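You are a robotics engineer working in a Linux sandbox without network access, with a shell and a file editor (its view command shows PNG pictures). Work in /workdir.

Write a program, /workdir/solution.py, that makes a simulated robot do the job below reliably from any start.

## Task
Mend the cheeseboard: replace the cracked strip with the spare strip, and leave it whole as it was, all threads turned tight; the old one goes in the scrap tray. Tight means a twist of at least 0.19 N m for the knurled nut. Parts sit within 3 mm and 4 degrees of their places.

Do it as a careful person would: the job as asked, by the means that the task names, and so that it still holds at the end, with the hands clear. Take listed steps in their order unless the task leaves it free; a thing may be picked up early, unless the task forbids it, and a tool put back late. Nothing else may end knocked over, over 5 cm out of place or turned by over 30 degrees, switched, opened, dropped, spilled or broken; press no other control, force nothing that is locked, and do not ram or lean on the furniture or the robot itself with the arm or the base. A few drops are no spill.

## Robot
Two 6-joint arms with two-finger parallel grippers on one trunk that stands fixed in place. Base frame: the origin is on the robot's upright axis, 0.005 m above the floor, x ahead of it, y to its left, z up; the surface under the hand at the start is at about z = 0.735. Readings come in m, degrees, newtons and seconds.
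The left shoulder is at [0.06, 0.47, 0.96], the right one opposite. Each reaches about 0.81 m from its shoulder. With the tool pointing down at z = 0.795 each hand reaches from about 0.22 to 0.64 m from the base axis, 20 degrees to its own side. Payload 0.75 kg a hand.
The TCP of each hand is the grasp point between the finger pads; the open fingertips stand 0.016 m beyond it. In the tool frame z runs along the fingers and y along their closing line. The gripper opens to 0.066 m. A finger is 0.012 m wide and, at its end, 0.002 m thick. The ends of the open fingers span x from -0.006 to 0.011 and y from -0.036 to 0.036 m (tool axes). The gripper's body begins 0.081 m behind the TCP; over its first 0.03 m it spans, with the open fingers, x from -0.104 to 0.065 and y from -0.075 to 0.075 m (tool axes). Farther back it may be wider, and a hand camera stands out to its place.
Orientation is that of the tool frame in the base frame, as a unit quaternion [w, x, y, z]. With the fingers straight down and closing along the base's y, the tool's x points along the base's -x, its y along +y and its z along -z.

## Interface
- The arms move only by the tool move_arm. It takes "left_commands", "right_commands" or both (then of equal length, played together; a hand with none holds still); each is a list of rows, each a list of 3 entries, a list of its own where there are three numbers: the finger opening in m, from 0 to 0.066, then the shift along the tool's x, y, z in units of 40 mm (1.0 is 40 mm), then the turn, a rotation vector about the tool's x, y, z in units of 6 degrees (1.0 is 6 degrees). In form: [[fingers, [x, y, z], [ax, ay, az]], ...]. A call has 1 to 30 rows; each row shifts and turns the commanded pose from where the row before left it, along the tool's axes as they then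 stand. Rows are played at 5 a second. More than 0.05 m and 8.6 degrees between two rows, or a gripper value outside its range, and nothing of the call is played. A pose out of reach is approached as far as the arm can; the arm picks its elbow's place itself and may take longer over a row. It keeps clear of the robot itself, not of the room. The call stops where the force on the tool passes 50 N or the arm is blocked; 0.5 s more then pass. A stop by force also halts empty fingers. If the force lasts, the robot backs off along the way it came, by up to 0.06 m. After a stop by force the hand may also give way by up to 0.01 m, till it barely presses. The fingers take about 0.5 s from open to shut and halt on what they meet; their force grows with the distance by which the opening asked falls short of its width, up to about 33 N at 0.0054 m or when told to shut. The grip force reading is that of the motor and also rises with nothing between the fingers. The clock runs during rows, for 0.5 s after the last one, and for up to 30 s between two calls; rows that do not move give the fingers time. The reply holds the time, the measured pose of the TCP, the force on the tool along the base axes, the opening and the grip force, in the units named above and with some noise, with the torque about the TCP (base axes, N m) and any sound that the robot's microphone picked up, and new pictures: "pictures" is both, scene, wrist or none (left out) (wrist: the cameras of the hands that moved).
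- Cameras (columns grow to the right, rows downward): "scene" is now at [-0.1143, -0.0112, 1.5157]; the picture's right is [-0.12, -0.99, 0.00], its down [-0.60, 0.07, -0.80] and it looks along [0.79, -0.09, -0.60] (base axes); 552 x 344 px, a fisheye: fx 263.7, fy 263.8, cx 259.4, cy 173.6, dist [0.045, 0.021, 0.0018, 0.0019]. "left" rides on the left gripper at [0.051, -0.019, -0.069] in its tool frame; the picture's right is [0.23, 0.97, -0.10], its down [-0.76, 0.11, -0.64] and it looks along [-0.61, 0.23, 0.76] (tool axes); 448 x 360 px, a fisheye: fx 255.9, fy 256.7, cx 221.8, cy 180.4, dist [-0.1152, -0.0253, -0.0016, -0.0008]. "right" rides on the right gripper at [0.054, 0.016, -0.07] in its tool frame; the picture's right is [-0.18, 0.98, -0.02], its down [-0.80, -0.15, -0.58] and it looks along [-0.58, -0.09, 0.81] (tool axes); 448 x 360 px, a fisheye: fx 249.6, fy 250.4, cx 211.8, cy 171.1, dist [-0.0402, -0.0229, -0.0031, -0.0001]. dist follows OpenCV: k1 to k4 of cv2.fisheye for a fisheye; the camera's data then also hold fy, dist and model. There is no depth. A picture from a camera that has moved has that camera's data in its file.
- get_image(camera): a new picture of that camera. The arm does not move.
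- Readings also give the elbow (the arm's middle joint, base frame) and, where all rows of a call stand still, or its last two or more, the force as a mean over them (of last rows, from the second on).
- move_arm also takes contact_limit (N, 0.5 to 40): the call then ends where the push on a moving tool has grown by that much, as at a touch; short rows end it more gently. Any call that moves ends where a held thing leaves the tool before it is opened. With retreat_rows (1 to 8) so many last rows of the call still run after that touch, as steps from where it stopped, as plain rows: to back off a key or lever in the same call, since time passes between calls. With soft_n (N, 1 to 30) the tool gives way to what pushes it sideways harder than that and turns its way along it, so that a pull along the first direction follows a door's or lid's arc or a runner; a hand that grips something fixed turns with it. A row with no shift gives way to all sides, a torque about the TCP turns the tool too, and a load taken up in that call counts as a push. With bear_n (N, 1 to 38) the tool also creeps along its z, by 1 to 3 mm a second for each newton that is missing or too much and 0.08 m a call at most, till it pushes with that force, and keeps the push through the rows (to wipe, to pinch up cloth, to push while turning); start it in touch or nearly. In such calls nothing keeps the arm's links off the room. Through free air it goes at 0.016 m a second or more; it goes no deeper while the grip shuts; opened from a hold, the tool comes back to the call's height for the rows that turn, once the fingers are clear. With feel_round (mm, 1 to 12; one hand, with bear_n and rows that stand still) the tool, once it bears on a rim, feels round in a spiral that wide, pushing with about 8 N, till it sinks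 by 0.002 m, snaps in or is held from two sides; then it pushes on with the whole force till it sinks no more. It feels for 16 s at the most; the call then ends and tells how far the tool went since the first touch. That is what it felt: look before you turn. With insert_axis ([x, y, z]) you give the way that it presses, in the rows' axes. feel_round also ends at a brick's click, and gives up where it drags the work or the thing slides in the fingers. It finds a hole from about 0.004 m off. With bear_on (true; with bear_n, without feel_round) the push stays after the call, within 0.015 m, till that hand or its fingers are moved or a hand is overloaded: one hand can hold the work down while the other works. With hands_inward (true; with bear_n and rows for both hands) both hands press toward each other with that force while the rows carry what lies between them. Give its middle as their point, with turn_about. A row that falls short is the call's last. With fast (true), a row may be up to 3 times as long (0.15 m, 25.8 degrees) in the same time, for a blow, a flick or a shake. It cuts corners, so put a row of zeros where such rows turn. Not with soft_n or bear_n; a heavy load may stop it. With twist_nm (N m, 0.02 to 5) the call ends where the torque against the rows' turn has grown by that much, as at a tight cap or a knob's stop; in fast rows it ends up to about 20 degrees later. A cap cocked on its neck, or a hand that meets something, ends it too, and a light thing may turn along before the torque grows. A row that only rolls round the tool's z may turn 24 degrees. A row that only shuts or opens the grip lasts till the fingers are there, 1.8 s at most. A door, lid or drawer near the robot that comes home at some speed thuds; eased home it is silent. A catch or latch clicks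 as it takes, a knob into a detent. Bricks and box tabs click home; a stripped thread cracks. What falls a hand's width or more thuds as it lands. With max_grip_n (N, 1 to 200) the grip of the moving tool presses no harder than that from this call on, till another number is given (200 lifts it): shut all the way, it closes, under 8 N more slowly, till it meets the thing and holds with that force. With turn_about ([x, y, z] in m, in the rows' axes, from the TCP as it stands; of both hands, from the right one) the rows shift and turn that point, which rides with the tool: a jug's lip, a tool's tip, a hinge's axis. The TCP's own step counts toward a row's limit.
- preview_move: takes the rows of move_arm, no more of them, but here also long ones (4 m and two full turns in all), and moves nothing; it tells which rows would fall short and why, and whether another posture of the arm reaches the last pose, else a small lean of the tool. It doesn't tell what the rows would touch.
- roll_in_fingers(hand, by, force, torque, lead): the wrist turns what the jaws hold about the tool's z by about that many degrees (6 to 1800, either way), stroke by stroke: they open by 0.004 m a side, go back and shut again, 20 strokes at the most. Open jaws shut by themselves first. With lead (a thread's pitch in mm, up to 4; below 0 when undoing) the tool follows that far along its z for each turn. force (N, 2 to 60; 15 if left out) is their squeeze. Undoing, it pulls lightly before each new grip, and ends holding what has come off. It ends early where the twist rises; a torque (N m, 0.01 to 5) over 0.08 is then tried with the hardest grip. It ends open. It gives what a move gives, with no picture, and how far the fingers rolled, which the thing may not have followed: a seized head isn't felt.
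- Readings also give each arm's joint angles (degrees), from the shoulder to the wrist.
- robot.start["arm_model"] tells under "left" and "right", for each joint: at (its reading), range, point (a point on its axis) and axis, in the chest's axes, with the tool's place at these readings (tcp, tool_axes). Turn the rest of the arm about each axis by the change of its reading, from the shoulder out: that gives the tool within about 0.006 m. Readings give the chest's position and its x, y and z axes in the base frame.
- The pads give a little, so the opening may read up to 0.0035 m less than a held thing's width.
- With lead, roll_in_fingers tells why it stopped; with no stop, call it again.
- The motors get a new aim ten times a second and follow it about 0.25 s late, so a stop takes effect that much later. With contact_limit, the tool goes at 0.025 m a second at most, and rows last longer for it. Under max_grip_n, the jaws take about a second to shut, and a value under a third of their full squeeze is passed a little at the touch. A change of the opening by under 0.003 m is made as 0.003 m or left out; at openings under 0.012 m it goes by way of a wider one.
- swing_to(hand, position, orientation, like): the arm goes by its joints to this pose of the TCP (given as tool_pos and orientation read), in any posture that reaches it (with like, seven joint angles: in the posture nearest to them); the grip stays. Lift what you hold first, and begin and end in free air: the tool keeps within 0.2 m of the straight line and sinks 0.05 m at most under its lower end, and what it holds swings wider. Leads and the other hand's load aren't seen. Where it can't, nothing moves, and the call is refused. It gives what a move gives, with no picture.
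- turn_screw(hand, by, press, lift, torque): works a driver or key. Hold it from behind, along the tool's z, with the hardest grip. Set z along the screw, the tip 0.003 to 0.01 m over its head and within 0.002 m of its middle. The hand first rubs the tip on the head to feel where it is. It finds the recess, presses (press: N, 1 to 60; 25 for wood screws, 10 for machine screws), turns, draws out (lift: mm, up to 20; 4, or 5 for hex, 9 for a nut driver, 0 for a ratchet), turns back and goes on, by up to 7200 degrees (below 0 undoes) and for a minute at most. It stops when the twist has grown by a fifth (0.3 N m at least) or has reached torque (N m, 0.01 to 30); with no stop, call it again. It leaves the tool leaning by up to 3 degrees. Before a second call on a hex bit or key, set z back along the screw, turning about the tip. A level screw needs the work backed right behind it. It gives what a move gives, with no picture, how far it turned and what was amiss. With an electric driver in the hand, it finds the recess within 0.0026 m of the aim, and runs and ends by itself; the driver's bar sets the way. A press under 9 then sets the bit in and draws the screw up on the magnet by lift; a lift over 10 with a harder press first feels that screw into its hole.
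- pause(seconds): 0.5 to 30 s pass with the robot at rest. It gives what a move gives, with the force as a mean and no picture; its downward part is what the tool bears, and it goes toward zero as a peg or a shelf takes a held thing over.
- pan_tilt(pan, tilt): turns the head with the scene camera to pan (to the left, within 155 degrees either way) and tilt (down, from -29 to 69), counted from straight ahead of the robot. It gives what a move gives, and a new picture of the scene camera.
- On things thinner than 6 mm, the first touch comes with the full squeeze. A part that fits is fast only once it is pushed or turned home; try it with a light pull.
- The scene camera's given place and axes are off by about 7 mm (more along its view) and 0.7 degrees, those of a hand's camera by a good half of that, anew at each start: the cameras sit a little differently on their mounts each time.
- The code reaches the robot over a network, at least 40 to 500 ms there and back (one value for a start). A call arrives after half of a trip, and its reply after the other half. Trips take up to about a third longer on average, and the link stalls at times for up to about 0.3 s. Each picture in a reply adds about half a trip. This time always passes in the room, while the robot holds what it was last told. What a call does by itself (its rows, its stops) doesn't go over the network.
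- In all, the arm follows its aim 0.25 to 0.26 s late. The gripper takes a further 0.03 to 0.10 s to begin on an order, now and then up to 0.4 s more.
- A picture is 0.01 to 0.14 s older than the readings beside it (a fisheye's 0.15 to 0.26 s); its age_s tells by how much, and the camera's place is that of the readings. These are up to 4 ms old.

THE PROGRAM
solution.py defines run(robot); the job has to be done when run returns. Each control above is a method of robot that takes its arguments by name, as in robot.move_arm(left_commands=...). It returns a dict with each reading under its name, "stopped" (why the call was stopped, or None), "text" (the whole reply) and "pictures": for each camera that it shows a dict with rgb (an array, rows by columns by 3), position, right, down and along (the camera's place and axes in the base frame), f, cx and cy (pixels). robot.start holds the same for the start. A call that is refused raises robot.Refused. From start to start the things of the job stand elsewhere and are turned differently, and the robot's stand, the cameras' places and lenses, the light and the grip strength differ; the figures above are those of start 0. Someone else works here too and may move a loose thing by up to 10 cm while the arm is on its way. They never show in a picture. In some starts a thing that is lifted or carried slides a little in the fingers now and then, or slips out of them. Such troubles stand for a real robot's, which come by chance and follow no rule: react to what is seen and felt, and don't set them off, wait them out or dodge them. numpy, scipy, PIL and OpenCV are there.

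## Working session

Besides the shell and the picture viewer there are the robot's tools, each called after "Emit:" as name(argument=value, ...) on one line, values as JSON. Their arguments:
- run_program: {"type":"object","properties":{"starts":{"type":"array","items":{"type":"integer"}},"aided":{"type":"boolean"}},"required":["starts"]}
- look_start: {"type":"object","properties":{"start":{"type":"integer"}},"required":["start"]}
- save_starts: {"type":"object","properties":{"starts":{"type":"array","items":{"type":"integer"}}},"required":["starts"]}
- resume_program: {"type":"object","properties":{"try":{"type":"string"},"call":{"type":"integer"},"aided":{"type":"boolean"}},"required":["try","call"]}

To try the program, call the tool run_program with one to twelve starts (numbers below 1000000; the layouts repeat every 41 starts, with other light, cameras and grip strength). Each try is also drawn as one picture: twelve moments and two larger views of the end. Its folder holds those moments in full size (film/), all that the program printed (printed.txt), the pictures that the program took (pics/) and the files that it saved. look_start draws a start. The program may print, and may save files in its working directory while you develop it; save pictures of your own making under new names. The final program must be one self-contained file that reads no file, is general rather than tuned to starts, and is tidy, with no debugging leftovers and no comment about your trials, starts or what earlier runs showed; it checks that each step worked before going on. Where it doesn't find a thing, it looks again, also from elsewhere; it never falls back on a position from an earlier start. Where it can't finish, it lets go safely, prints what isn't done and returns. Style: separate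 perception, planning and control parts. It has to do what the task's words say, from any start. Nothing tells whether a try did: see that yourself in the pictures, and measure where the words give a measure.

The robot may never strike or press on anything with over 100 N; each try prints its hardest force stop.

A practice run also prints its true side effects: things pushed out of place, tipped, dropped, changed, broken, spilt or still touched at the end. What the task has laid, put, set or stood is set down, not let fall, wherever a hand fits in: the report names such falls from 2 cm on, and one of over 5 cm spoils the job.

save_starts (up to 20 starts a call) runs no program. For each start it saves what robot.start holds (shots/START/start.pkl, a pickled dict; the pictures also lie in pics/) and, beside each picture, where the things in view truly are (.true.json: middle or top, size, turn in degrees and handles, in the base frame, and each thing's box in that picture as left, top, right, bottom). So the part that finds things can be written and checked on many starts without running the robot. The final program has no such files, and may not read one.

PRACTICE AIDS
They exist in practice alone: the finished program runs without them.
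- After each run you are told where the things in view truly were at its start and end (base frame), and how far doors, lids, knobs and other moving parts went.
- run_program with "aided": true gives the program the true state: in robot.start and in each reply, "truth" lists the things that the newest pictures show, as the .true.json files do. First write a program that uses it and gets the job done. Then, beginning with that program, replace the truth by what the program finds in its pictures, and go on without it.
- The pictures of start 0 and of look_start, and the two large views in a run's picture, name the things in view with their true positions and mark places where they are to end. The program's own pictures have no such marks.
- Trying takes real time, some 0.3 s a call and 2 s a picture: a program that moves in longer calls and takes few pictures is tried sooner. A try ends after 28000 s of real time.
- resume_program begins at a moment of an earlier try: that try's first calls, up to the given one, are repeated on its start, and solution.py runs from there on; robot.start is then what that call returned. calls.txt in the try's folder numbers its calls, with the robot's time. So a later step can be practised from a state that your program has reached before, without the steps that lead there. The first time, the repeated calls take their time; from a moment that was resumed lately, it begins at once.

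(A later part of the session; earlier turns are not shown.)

```bash
cd /workdir; d=$(ls -d runs/*/ | tail -1); echo $d; sed -E "s/\{'cradle.*\} s/s/" $d/out.txt | cut -c1-200
```

```text
runs/007_start1/
fingers 0.8701298701298701 [-2.21  0.07 -1.44 -1.47 -1.09 -1.39]
3 look left 0.8 0.4 s 0.9513 board [403.32 103.32 732.18  -0.     0.01 -84.4 ] nut [ 0.03 -0.05 -0.    0.    0.   -0.  ] [([0.392, 0.174, 0.923], -83.0, 0)]
5 look left 0.5 0.1 s 0.9504 board [404.29 102.26 731.03   0.     0.01 -83.62] nut [ 0.02 -0.05  0.    0.    0.   -0.  ] [([0.392, 0.174, 0.923], -83.0, 0)]
6 move 12.3 [-1.89 -2.09  1.47 -0.45  0.27  0.13] lag [ 0.14  0.54 -0.29  0.18  0.02  0.39] F [-6.4, 5.1, -2.7] [-0.19, -0.14, 0.02] 0.066 0.1
7 trim 13.2 [ 0.16  0.02 -0.22 -0.19  0.18 -0.36] lag [-0.02  0.48  0.44  0.34 -0.44 -0.18] F [-1.8, 0.5, 1.4] [0.06, 0.17, 0.0] 0.066 0.0
8 trim 14.0 [ 0.95  0.2  -1.29 -0.02 -0.13 -0.37] lag [-0.11 -1.27  0.28  0.21 -0.13 -0.17] F [6.4, -5.8, 1.2] [0.1, 0.15, -0.03] 0.066 0.1
9 trim 14.9 [ 0.14 -0.29 -0.72 -0.19  0.19 -0.04] lag [-0.2  -1.35 -0.32  0.21  0.13 -0.27] F [-0.8, -0.8, -4.6] [-0.14, -0.19, -0.02] 0.066 0.0
10 look left 0.6 0.2 s 0.9491 board [404.51 101.97 731.39   0.01   0.01 -83.58] nut [ 0.02 -0.05  0.02  0.    0.   -0.  ] [([0.392, 0.174, 0.923], -83.0, 0)]
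11 move 17.6 [0.24 0.7  0.77 0.11 0.05 0.38] lag [-0.24  0.47 -0.16  0.16 -0.16  0.25] F [-6.1, 6.0, -2.6] [-0.16, -0.18, 0.05] 0.066 0.0
12 trim 18.5 [ 0.65  0.19  0.68  0.01 -0.01  0.07] lag [-0.29  0.42  0.64  0.2  -0.6   0.19] F [0.9, -1.4, 3.5] [0.17, 0.15, 0.03] 0.066 0.0
13 trim 19.3 [ 0.25 -0.22 -0.61 -0.09 -0.06 -0.03] lag [-0.29 -1.34  0.5   0.24 -0.35  0.13] F [3.4, -2.7, -0.5] [-0.07, -0.06, 0.02] 0.066 0.1
14 trim 20.2 [-0.46 -0.33 -0.21  0.16 -0.06 -0.29] lag [-0.14 -1.35 -0.2   0.05 -0.13  0.06] F [-0.5, 0.3, -3.3] [-0.12, -0.06, 0.06] 0.066 0.0
15 look left 0.6 0.1 s 0.9483 board [404.84 101.65 731.7    0.01   0.01 -83.59] nut [ 0.03 -0.06  0.04  0.    0.   -0.  ] [([0.392, 0.174, 0.923], -83.0, 0)]
16 move 22.8 [-0.05  0.38 -0.13  0.14 -0.08 -0.05] lag [ 0.05  0.49 -0.26 -0.   -0.13  0.2 ] F [-6.4, 5.3, -3.1] [-0.16, -0.13, 0.04] 0.066 0.0
17 trim 23.6 [-0.35 -0.21 -0.14  0.01  0.02  0.07] lag [ 0.09  0.49 -0.28  0.03 -0.13  0.31] F [-3.6, 2.8, -0.4] [0.08, -0.01, 0.02] 0.066 0.1
18 trim 24.5 [ 0.06  0.2  -0.13 -0.1   0.01  0.07] lag [ 0.02  0.54 -0.38  0.11 -0.02  0.2 ] F [-4.4, 3.4, -0.7] [0.07, 0.05, 0.01] 0.066 0.0
19 trim 25.3 [-0.46 -0.43 -0.13  0.14 -0.08 -0.16] lag [-0.14  0.48 -0.36  0.02 -0.14  0.21] F [-6.0, 5.1, -2.0] [-0.02, 0.03, 0.06] 0.066 0.0
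20 look left 0.5 0.1 s 0.9489 board [404.66 101.81 731.19   0.01   0.01 -83.54] nut [-0.04 -0.02  0.06  0.    0.   -0.  ] [([0.392, 0.174, 0.923], -83.0, 0)]
21 move 27.9 [ 0.44 -1.37  0.56 -0.27 -0.09 -0.41] lag [-0.14  0.4  -0.16  0.19 -0.28 -0.2 ] F [-4.5, 3.6, -1.9] [0.04, -0.06, 0.01] 0.066 0.1
22 trim 28.8 [-0.35  0.15 -1.11  0.03  0.2  -0.08] lag [-0.   -1.41  0.42  0.15 -0.14 -0.36] F [6.3, -6.2, 0.8] [-0.03, 0.04, -0.01] 0.066 0.0
23 trim 29.6 [-0.44  0.66 -1.44  0.28  0.26  0.17] lag [-0.15 -1.55 -0.25  0.1  -0.32 -0.17] F [0.6, 1.1, -4.0] [-0.14, -0.15, -0.04] 0.066 0.2
24 trim 30.5 [-0.35  0.45  0.12  0.08 -0.05  0.17] lag [-0.12 -1.41 -0.37  0.04 -0.29  0.09] F [0.8, -1.6, -1.9] [0.16, 0.17, -0.05] 0.066 0.0
25 look left 0.5 0.1 s 0.9477 board [404.71 101.83 731.29   0.01   0.01 -83.51] nut [-0.01  0.01  0.08 -0.   -0.   -0.  ] [([0.392, 0.174, 0.923], -83.0, 0)]
26 grip 31.8 [ 0.33 -0.67  1.91 -0.18 -0.18  0.14] lag [-0.16 -1.43  0.03  0.13 -0.36  0.03] F [1.7, -1.4, -1.6] [0.02, -0.01, -0.05] 0.045 0.0
27 grip 32.7 [ 0.33 -0.67  1.91 -0.18 -0.18  0.14] lag [-0.16 -1.43  0.03  0.13 -0.36  0.03] F [2.4, -1.5, -0.4] [0.12, 0.14, -0.03] 0.04 0.1
28 same 33.5 [ 0.33 -0.67  1.91 -0.18 -0.18  0.14] lag [-0.16 -1.43  0.03  0.13 -0.36  0.03] F [2.8, -2.4, -1.0] [0.14, 0.12, -0.02] 0.04 0.0
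35 above 41.4 [ 0.23 -0.64 -0.56 -0.15 -0.08 -0.12] lag [ 0.04  0.45  0.37  0.2  -0.25 -0.32] F [1.5, -1.7, 2.2] [0.11, 0.11, 0.04] 0.04 0.1
36 look left 0.5 0.1 s 0.9479 board [404.75 101.79 731.63   0.01   0.01 -83.54] nut [ 0.01  0.03  0.05 -0.   -0.   -0.  ] [([0.392, 0.174, 0.923], -83.0, 0)]
43 at 49.1 [-0.15  0.17  0.43 -0.13  0.04 -0.31] lag [-0.35  0.7  -0.4   0.43  0.02 -0.56] F [-6.2, 5.0, -0.1] [-0.15, -0.17, -0.01] 0.04 0.1
44 shut 50.1 [-0.16 -0.15  0.51  0.11 -0.03 -0.31] lag [-0.22  0.6  -0.22  0.19 -0.16 -0.37] F [-1.6, 2.9, 0.3] [-0.13, 0.16, -0.04] 0.0232 33.2
45 look left 1.0 0.1 s 0.9466 board [404.78 101.76 731.9    0.     0.01 -83.53] nut [-0.    0.05  0.03 -0.   -0.   -0.  ] [([0.392, 0.174, 0.923], -83.0, 0)]
46 turn 51.8 [ 0.12 -0.1   0.1   0.12 -0.03 -0.11] lag [ 0.12  0.55  0.46 -0.02 -0.56 -0.51] F [1.0, -1.9, 6.5] [0.2, 0.34, -0.09] 0.0232 33.1
47 turn 53.0 [ 0.57 -0.24  0.12 -0.2   0.07 -0.12] lag [-0.04 -1.48  0.45  0.3  -0.42 -0.77] F [7.7, -7.9, -0.2] [0.24, -0.01, -0.08] 0.0232 33.2
48 turn 54.5 [-0.97  0.15  0.32  0.1  -0.17 -0.2 ] lag [-0.18 -1.27  0.17  0.2   0.06 -0.48] F [3.5, -3.0, -1.9] [0.04, -0.14, -0.08] 0.0232 32.6
49 turn 56.5 [-0.07  0.44  0.52 -0.12  0.01 -0.13] lag [-0.    0.82 -0.44  0.21  0.01 -0.72] F [-4.2, 3.1, 2.2] [0.14, 0.05, -0.01] 0.0232 33.2
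50 turn 58.8 [ 0.68  0.36  0.02  0.13 -0.17  0.44] lag [ 0.07 -1.47  0.37  0.16 -0.44  0.03] F [5.3, -4.2, 0.2] [-0.07, 0.17, -0.02] 0.0232 33.3
51 turn 61.3 [ 0.63  0.54  0.42 -0.05 -0.08  0.26] lag [-0.02 -1.36  0.32  0.09 -0.4  -0.32] F [6.7, -6.3, 1.3] [0.16, 0.21, -0.05] 0.0232 33.2
52 turn 63.7 [ 0.05  0.11  0.73 -0.2  -0.17 -0.22] lag [-0.37 -1.22  0.15  0.14 -0.22 -0.74] F [6.4, -4.5, 0.7] [0.2, -0.03, -0.03] 0.0232 32.2
53 open 65.2 [ 0.15  0.11  0.83 -0.2  -0.17 -0.22] lag [-0.38 -1.23  0.18  0.14 -0.24 -0.75] F [3.8, -2.3, 2.2] [0.12, 0.12, 0.03] 0.0402 0.1
54 look left 0.5 0.2 s 0.9461 board [404.91 101.73 732.13   0.04   0.05 -83.41] nut [ 0.06  0.06  0.76 -2.64  4.64  0.  ] [([0.392, 0.174, 0.924], 96.0, 0)]
62 at 77.8 [-0.6  -0.4   1.61 -0.08 -0.13  0.28] lag [-0.08  0.7  -0.27 -0.09  0.02  0.18] F [-2.8, 2.6, -0.3] [-0.07, -0.01, 0.01] 0.0402 0.0
63 shut 78.9 [-0.6  -0.4   1.61 -0.08 -0.13  0.28] lag [-0.08  0.7  -0.27 -0.09  0.02  0.18] F [-3.6, 2.8, -0.3] [-0.08, 0.02, -0.06] 0.0232 33.1
64 turn 82.6 [ 1.21  0.61  1.93 -0.24 -0.21 -0.57] lag [-0.07  0.86 -0.2  -0.03 -0.32 -0.66] F [-3.7, 3.4, 4.3] [0.11, 0.04, -0.02] 0.0232 33.4
65 turn 86.3 [ 0.67  0.89  1.99 -0.39 -0.16 -0.27] lag [-0.12 -1.02  0.09  0.13 -0.17 -0.45] F [4.3, -4.7, 0.0] [0.03, 0.02, -0.06] 0.0232 33.2
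66 open 87.7 [ 0.77  0.89  1.99 -0.39 -0.16 -0.27] lag [-0.13 -1.04  0.12  0.13 -0.18 -0.46] F [4.4, -3.3, 2.7] [0.13, 0.15, 0.02] 0.0402 0.1
67 look left 0.7 0.1 s 0.9461 board [405.19 101.57 732.14   0.04   0.12 -83.49] nut [ 0.12  0.09  1.32 -3.    1.72  0.  ] [([0.392, 0.174, 0.924], -84.0, 0)]
75 at 100.2 [-0.59  0.45 -0.28  0.21  0.3   0.04] lag [ 0.08  0.61 -0.28  0.11 -0.23 -0.16] F [-6.9, 5.6, -1.5] [-0.15, -0.15, 0.01] 0.0402 0.1
76 shut 101.3 [-0.59  0.55 -0.2   0.37  0.31  0.04] lag [ 0.12  0.56 -0.18 -0.01 -0.39 -0.08] F [-6.4, 4.3, 0.0] [-0.17, -0.2, -0.02] 0.0232 33.4
77 turn 105.0 [ 0.81  0.45 -0.1  -0.02 -0.14 -0.04] lag [-0.    0.75 -0.35  0.16 -0.35 -0.32] F [-3.1, 2.4, 2.5] [-0.12, 0.2, -0.01] 0.0232 33.3
78 turn 108.6 [ 0.64  0.3   0.19 -0.28 -0.21  0.29] lag [-0.03 -1.21 -0.09  0.19 -0.07 -0.07] F [4.4, -5.0, -2.0] [-0.1, 0.08, -0.03] 0.0232 32.7
79 open 110.3 [ 0.74  0.3   0.29 -0.28 -0.21  0.29] lag [-0.04 -1.22 -0.06  0.19 -0.1  -0.08] F [3.2, -3.5, 0.9] [0.14, 0.2, 0.01] 0.0402 0.0
80 look left 0.5 0.1 s 0.9461 board [404.79 101.57 732.13   0.08   0.11 -83.74] nut [ 0.18  0.24  1.77 -3.38  4.02 -0.  ] [([0.392, 0.174, 0.925], 95.0, 0)]
88 at 122.9 [ 0.26  0.05  0.86 -0.   -0.11 -0.04] lag [-0.17 -1.27  0.27  0.23 -0.54 -0.29] F [6.2, -4.7, 0.5] [0.13, 0.22, -0.01] 0.0402 0.0
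89 shut 123.9 [ 0.14 -0.07  0.98  0.08 -0.35 -0.05] lag [-0.05 -1.18  0.16  0.   -0.39 -0.12] F [5.1, -5.4, 0.6] [0.06, 0.24, -0.05] 0.0232 33.2
90 turn 127.6 [ 0.04  1.07  1.37 -0.05 -0.14 -0.02] lag [ 0.    1.   -0.53  0.13 -0.11 -0.37] F [-6.6, 6.2, 1.0] [-0.08, -0.07, -0.06] 0.0232 33.3
91 turn 131.3 [-0.32  1.    1.14 -0.1  -0.21  0.05] lag [ 0.03 -0.95 -0.11  0.12 -0.27 -0.26] F [-1.1, 1.4, -0.5] [-0.16, -0.22, -0.03] 0.0232 33.4
92 open 132.3 [-0.33  1.09  1.15 -0.03 -0.28  0.21] lag [ 0.07 -0.94 -0.13  0.01 -0.26 -0.03] F [1.4, -0.6, -2.0] [-0.11, -0.15, 0.01] 0.0402 0.1
93 look left 0.5 0.1 s 0.9461 board [405.09 101.53 732.1    0.1    0.14 -83.59] nut [ 0.23  0.18  2.46 -5.81 -8.64  0.  ] [([0.392, 0.174, 0.925], -85.0, 0)]
101 at 144.9 [ 0.15  0.46 -0.16 -0.02 -0.13 -0.19] lag [ 0.23  1.13 -1.17 -0.15  0.55  0.14] F [-6.9, 5.2, -1.7] [-0.13, -0.14, 0.05] 0.0402 0.0
102 shut 145.9 [ 1.26  0.28  0.08  0.06  0.27 -0.18] lag [ 0.06  0.73 -0.49  0.07 -0.08 -0.07] F [-6.0, 5.2, 0.4] [-0.15, -0.3, 0.04] 0.0232 33.5
103 turn 149.7 [ 4.06  1.37  0.56  0.21 -0.11  0.07] lag [-0.13  0.69 -0.35 -0.07 -0.46 -0.36] F [-5.8, 6.1, -0.1] [-0.14, -0.05, -0.04] 0.0232 32.8
104 turn 153.4 [ 1.7   1.31  0.47  0.04 -0.06  0.07] lag [-0.35 -1.06 -0.08 -0.19 -0.15 -0.27] F [2.7, -0.6, -0.8] [-0.15, -0.16, -0.05] 0.0232 33.2
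105 open 154.5 [ 0.08 -0.08  0.45 -0.22  0.18  0.24] lag [-0.23 -1.01 -0.16  0.17 -0.13 -0.08] F [6.4, -5.6, 0.2] [0.16, 0.14, -0.05] 0.0402 0.3
106 look left 0.5 0.1 s 0.9461 board [404.39 101.55 732.1    0.13   0.12 -83.77] nut [ 0.29  0.32  3.05 -5.39 -7.8   0.  ] [([0.392, 0.174, 0.926], 95.0, 0)]
114 at 167.1 [ 0.01  2.02 -1.56  0.32  0.18  0.16] lag [ 0.08 -1.19  0.06  0.12 -0.07  0.17] F [7.0, -6.7, 0.6] [-0.02, 0.02, -0.01] 0.0402 0.0
115 shut 168.1 [ 0.01  2.12 -1.66  0.41  0.1   0.15] lag [ 0.12 -1.18  0.03  0.   -0.04  0.23] F [6.0, -5.1, -0.3] [-0.05, -0.05, 0.04] 0.0232 32.9
116 turn 171.8 [ 0.18  0.82 -0.6   0.02  0.17 -0.2 ] lag [ 0.08  0.84 -0.86  0.02 -0.1  -0.28] F [-5.9, 5.6, 0.4] [0.09, 0.1, -0.05] 0.0232 32.9
117 turn 175.5 [ 0.14 -0.05 -1.27 -0.02 -0.02 -0.64] lag [-0.18 -1.24 -0.04  0.14  0.19 -0.56] F [5.1, -3.9, -1.4] [-0.05, -0.16, -0.06] 0.0232 32.1
118 open 176.9 [ 0.13 -0.15 -1.17 -0.03 -0.02 -0.39] lag [-0.18 -1.25 -0.01  0.14  0.16 -0.31] F [4.1, -3.9, 2.3] [0.14, 0.18, 0.02] 0.0402 0.1
119 look left 0.5 0.1 s 0.9461 board [404.25 101.9  732.12   0.14   0.13 -83.73] nut [  0.36   0.32   3.75  -7.68 -18.98  -0.  ] [([0.392, 0.174, 0.926], -86.0, 0)]
```

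```bash
cd /workdir && ls && cat mk.sh && cat src/a_geo.py && cat src/d_ctl.py
```

```text
__pycache__
dev.py
exp1.py
exp2.py
geomfit.py
kin.py
mk.sh
mont.py
pics
runs
shots
solution.py
src
start0
truth.py
v
vis0.py
#!/bin/bash
# concatenate development modules from src/ into solution.py
cd /workdir/src; cat "$@" | grep -v -E '^from [a-z]_[a-z_0-9]* import' > /workdir/solution.py
python3 -m py_compile /workdir/solution.py
"""Mend the cheeseboard: swap the cracked strip for the spare and tighten both nuts.

The file has five parts: geometry, perception, planning, control and the job itself.
Lengths are in metres and angles in radians unless a name says otherwise.
"""

import cv2
import numpy as np
from scipy.spatial import cKDTree
from scipy.spatial.transform import Rotation

MM = 1e-3
DEG = np.pi / 180


class Trouble(Exception):
    """A step could not be done or could not be confirmed."""


# ======================================================================================
# Geometry
# ======================================================================================

def unit(v):
    v = np.asarray(v, float)
    return v / (np.linalg.norm(v, axis=-1, keepdims=True) + 1e-12)


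def rot(vector):
    return cv2.Rodrigues(np.array(vector, float))[0]


def rotvec(R):
    return Rotation.from_matrix(R[:3, :3]).as_rotvec()


def pose(R=np.eye(3), p=(0, 0, 0)):
    T = np.eye(4)
    T[:3, :3], T[:3, 3] = R[:3, :3], p
    return T


def shift(x=0.0, y=0.0, z=0.0):
    return pose(p=(x, y, z))


def turn(x=0.0, y=0.0, z=0.0):
    return pose(rot((x, y, z)))


def nudge(twist):
    return pose(rot(twist[3:]), twist[:3])


def inverse(T):
    return pose(T[:3, :3].T, -T[:3, :3].T @ T[:3, 3])


def apply(T, points):
    return np.asarray(points) @ T[:3, :3].T + T[:3, 3]


def heading(T):
    return np.arctan2(T[1, 0], T[0, 0])


def wrap(angle, period=2 * np.pi):
    return (angle + period / 2) % period - period / 2


def between(A, B, share):
    w = rotvec(A[:3, :3].T @ B[:3, :3])
    return pose(A[:3, :3] @ rot(w * share), A[:3, 3] + share * (B[:3, 3] - A[:3, 3]))


def apart(A, B):
    """Distance and angle between two poses."""
    D = inverse(A) @ B
    return np.linalg.norm(D[:3, 3]), np.linalg.norm(rotvec(D))


def read_pose(reply, side):
    w, x, y, z = reply[side + "_orientation"]
    return pose(Rotation.from_quat([x, y, z, w]).as_matrix(), reply[side + "_tool_pos"])


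class Linkage:
    """An arm as swing, shoulder, elbow, forearm roll, wrist bend and tool roll."""

    LOW = np.array([-170, -85, 14, -170, 12, -172]) * DEG
    HIGH = np.array([170, 78, 160, 170, 122, 172]) * DEG

    def __init__(self, start, side):
        model = start["arm_model"][side]
        joints = np.array([model["point"][i] for i in (1, 3, 5)] + [model["tcp"]])
        self.shoulder = joints[0] + start["chest position"]
        self.upper, self.fore, self.hand = np.linalg.norm(np.diff(joints, axis=0), axis=1)

    def frames(self, q):
        elbow = shift(*self.shoulder) @ turn(z=q[0]) @ turn(y=q[1]) @ shift(z=self.upper)
        wrist = elbow @ turn(y=q[2]) @ shift(z=self.fore) @ turn(z=q[3])
        return elbow, wrist, wrist @ turn(y=q[4]) @ shift(z=self.hand) @ turn(z=q[5])

    def forward(self, q):
        return self.frames(q)[2]

    def solve(self, T):
        """Joint angles with the elbow up and the wrist bent forward."""
        w = T[:3, 3] - self.hand * T[:3, 2] - self.shoulder
        a, b = self.upper, self.fore
        elbow = np.arccos(np.clip((w @ w - a * a - b * b) / (2 * a * b), -1, 1))
        lift = np.arctan2(np.hypot(w[0], w[1]), w[2]) - np.arctan2(b * np.sin(elbow), a + b * np.cos(elbow))
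        swing = np.arctan2(w[1], w[0])
        R = (turn(z=swing) @ turn(y=lift + elbow))[:3, :3].T @ T[:3, :3]
        return np.array([swing, lift, elbow, np.arctan2(R[1, 2], R[0, 2]),
                         np.arccos(np.clip(R[2, 2], -1, 1)), np.arctan2(R[2, 1], -R[2, 0])])

    def allows(self, q):
        return bool(np.all(q > self.LOW) and np.all(q < self.HIGH))

    def loads(self, q):
        """Rough torque of the arm's own weight on each joint, in N m."""
        elbow, wrist, tool = self.frames(q)
        s, e, w = self.shoulder, elbow[:3, 3], wrist[:3, 3]
        hand = 9 * 0.08 * tool[:3, 2]
        fore = hand + 14 * (w - e)
        upper = fore + 25 * (e - s)
        axes = elbow[:3, 1], elbow[:3, 1], wrist[:3, 2], wrist[:3, 1]
        return np.array([0, *(a[1] * m[0] - a[0] * m[1] for a, m in zip(axes, (upper, fore, hand, hand))), 0])
from b_see import *


# ======================================================================================
# Control
# ======================================================================================

class Arm:
    """Moves one tool to true poses, making up for the friction in each joint."""

    def __init__(self, robot, world, side):
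        self.robot, self.world, self.side = robot, world, side
        self.links = world.links[side]
        self.reply = robot.start
        self.aim = world.q[side].copy()
        self.fingers = 0.066
        # How far the aim has to lead each joint to keep it moving backward and forward.
        self.lead = np.array([[-0.2, -1.3, -0.4, -0.1, -0.3, -0.25], [0.2, 0.5, 0.4, 0.2, 0.15, 0.2]]) * DEG

    @property
    def q(self):
        return self.world.q[self.side]

    @property
    def pose(self):
        return self.world.pose(self.side)

    @property
    def opening(self):
        return self.world.opening[self.side]

    def play(self, aims, **options):
        """Send joint aims as rows of move_arm."""
        rows, last = [], self.links.forward(self.aim)
        for aim in aims:
            start, goal = last, self.links.forward(aim)
            distance, angle = apart(start, goal)
            count = int(max(distance / 0.048, angle / (8.4 * DEG))) + 1
            for k in range(count):
                new = between(start, goal, (k + 1) / count)
                step, last = inverse(last) @ new, new
                rows.append([float(self.fingers), (step[:3, 3] / 0.04).tolist(), (rotvec(step) / (6 * DEG)).tolist()])
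        self.aim = aims[-1].copy()
        for first in range(0, len(rows), 30):
            self.reply = self.robot.move_arm(**{self.side + "_commands": rows[first:first + 30]}, **options)
            self.world.read(self.reply)
            if self.reply["stopped"]:
                self.aim = self.q.copy()
                return False
        return True

    def track(self, path, learn=True, slack=0.02 * DEG, **options):
        """Lead the joints through a list of joint readings."""
        aims, aim, at, way = [], self.aim, self.q, np.full(6, -1)
        start = self.q
        for q in path:
            moving = np.abs(q - at) > slack
            way = np.where(moving, q > at, way)
            aim = np.where(moving, q + self.lead[way, range(6)], aim)
            at = np.where(moving, q, at)
            aims.append(aim)
        done = self.play(aims, **options)
        if done and learn:
            for joint in np.flatnonzero(way >= 0):
                lag, sign = self.aim[joint] - self.q[joint], 2 * way[joint] - 1
                moved = len(path) > 1 or sign * (self.q[joint] - start[joint]) > 0.05 * DEG
                if moved or sign * (lag - self.lead[way[joint], joint]) > 0:
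                    self.lead[way[joint], joint] += 0.8 * (lag - self.lead[way[joint], joint])
        return done

    def line(self, goals, step=0.025):
        """Joint readings along straight lines through the goals, easing in at the end."""
        poses, last = [], self.pose
        for goal in goals:
            distance, angle = apart(last, goal)
            count = int(max(distance / step, angle / (7 * DEG))) + 1
            shares = list(np.arange(1, count + 1) / count)
            if goal is goals[-1] and (distance / count > 4 * MM or angle / count > 2 * DEG):
                shares[-1:] = [1 - 0.4 / count, 1 - 0.1 / count, 1]
            poses += [between(last, goal, share) for share in shares]
            last = goal
        path = [self.world.joints_for(self.side, T) for T in poses]
        if not all(map(self.links.allows, path)) or np.abs(np.diff([self.q] + path, axis=0)).max() > 45 * DEG:
            raise Trouble(f"the {self.side} arm cannot follow a path")
        return path

    def move(self, *goals, step=0.025, learn=True, **options):
        return self.track(self.line(goals, step), learn, **options)

    def settle(self, goal, within=0.4 * MM):
        """Creep up to a goal in free air."""
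        target = self.world.joints_for(self.side, goal)
        for _ in range(6):
            distance, angle = apart(self.pose, goal)
            if distance < within and angle < within / 0.1:
                break
            self.track([target], slack=np.array([0.02, 0.025, 0.03, 0.06, 0.06, 0.1]) * DEG)

    def reach(self, *goals, within=0.4 * MM, step=0.025):
        self.move(*goals, step=step)
        self.settle(goals[-1], within)

    def grip(self, opening, **options):
        self.fingers = opening
        self.play([self.aim], **options)
```

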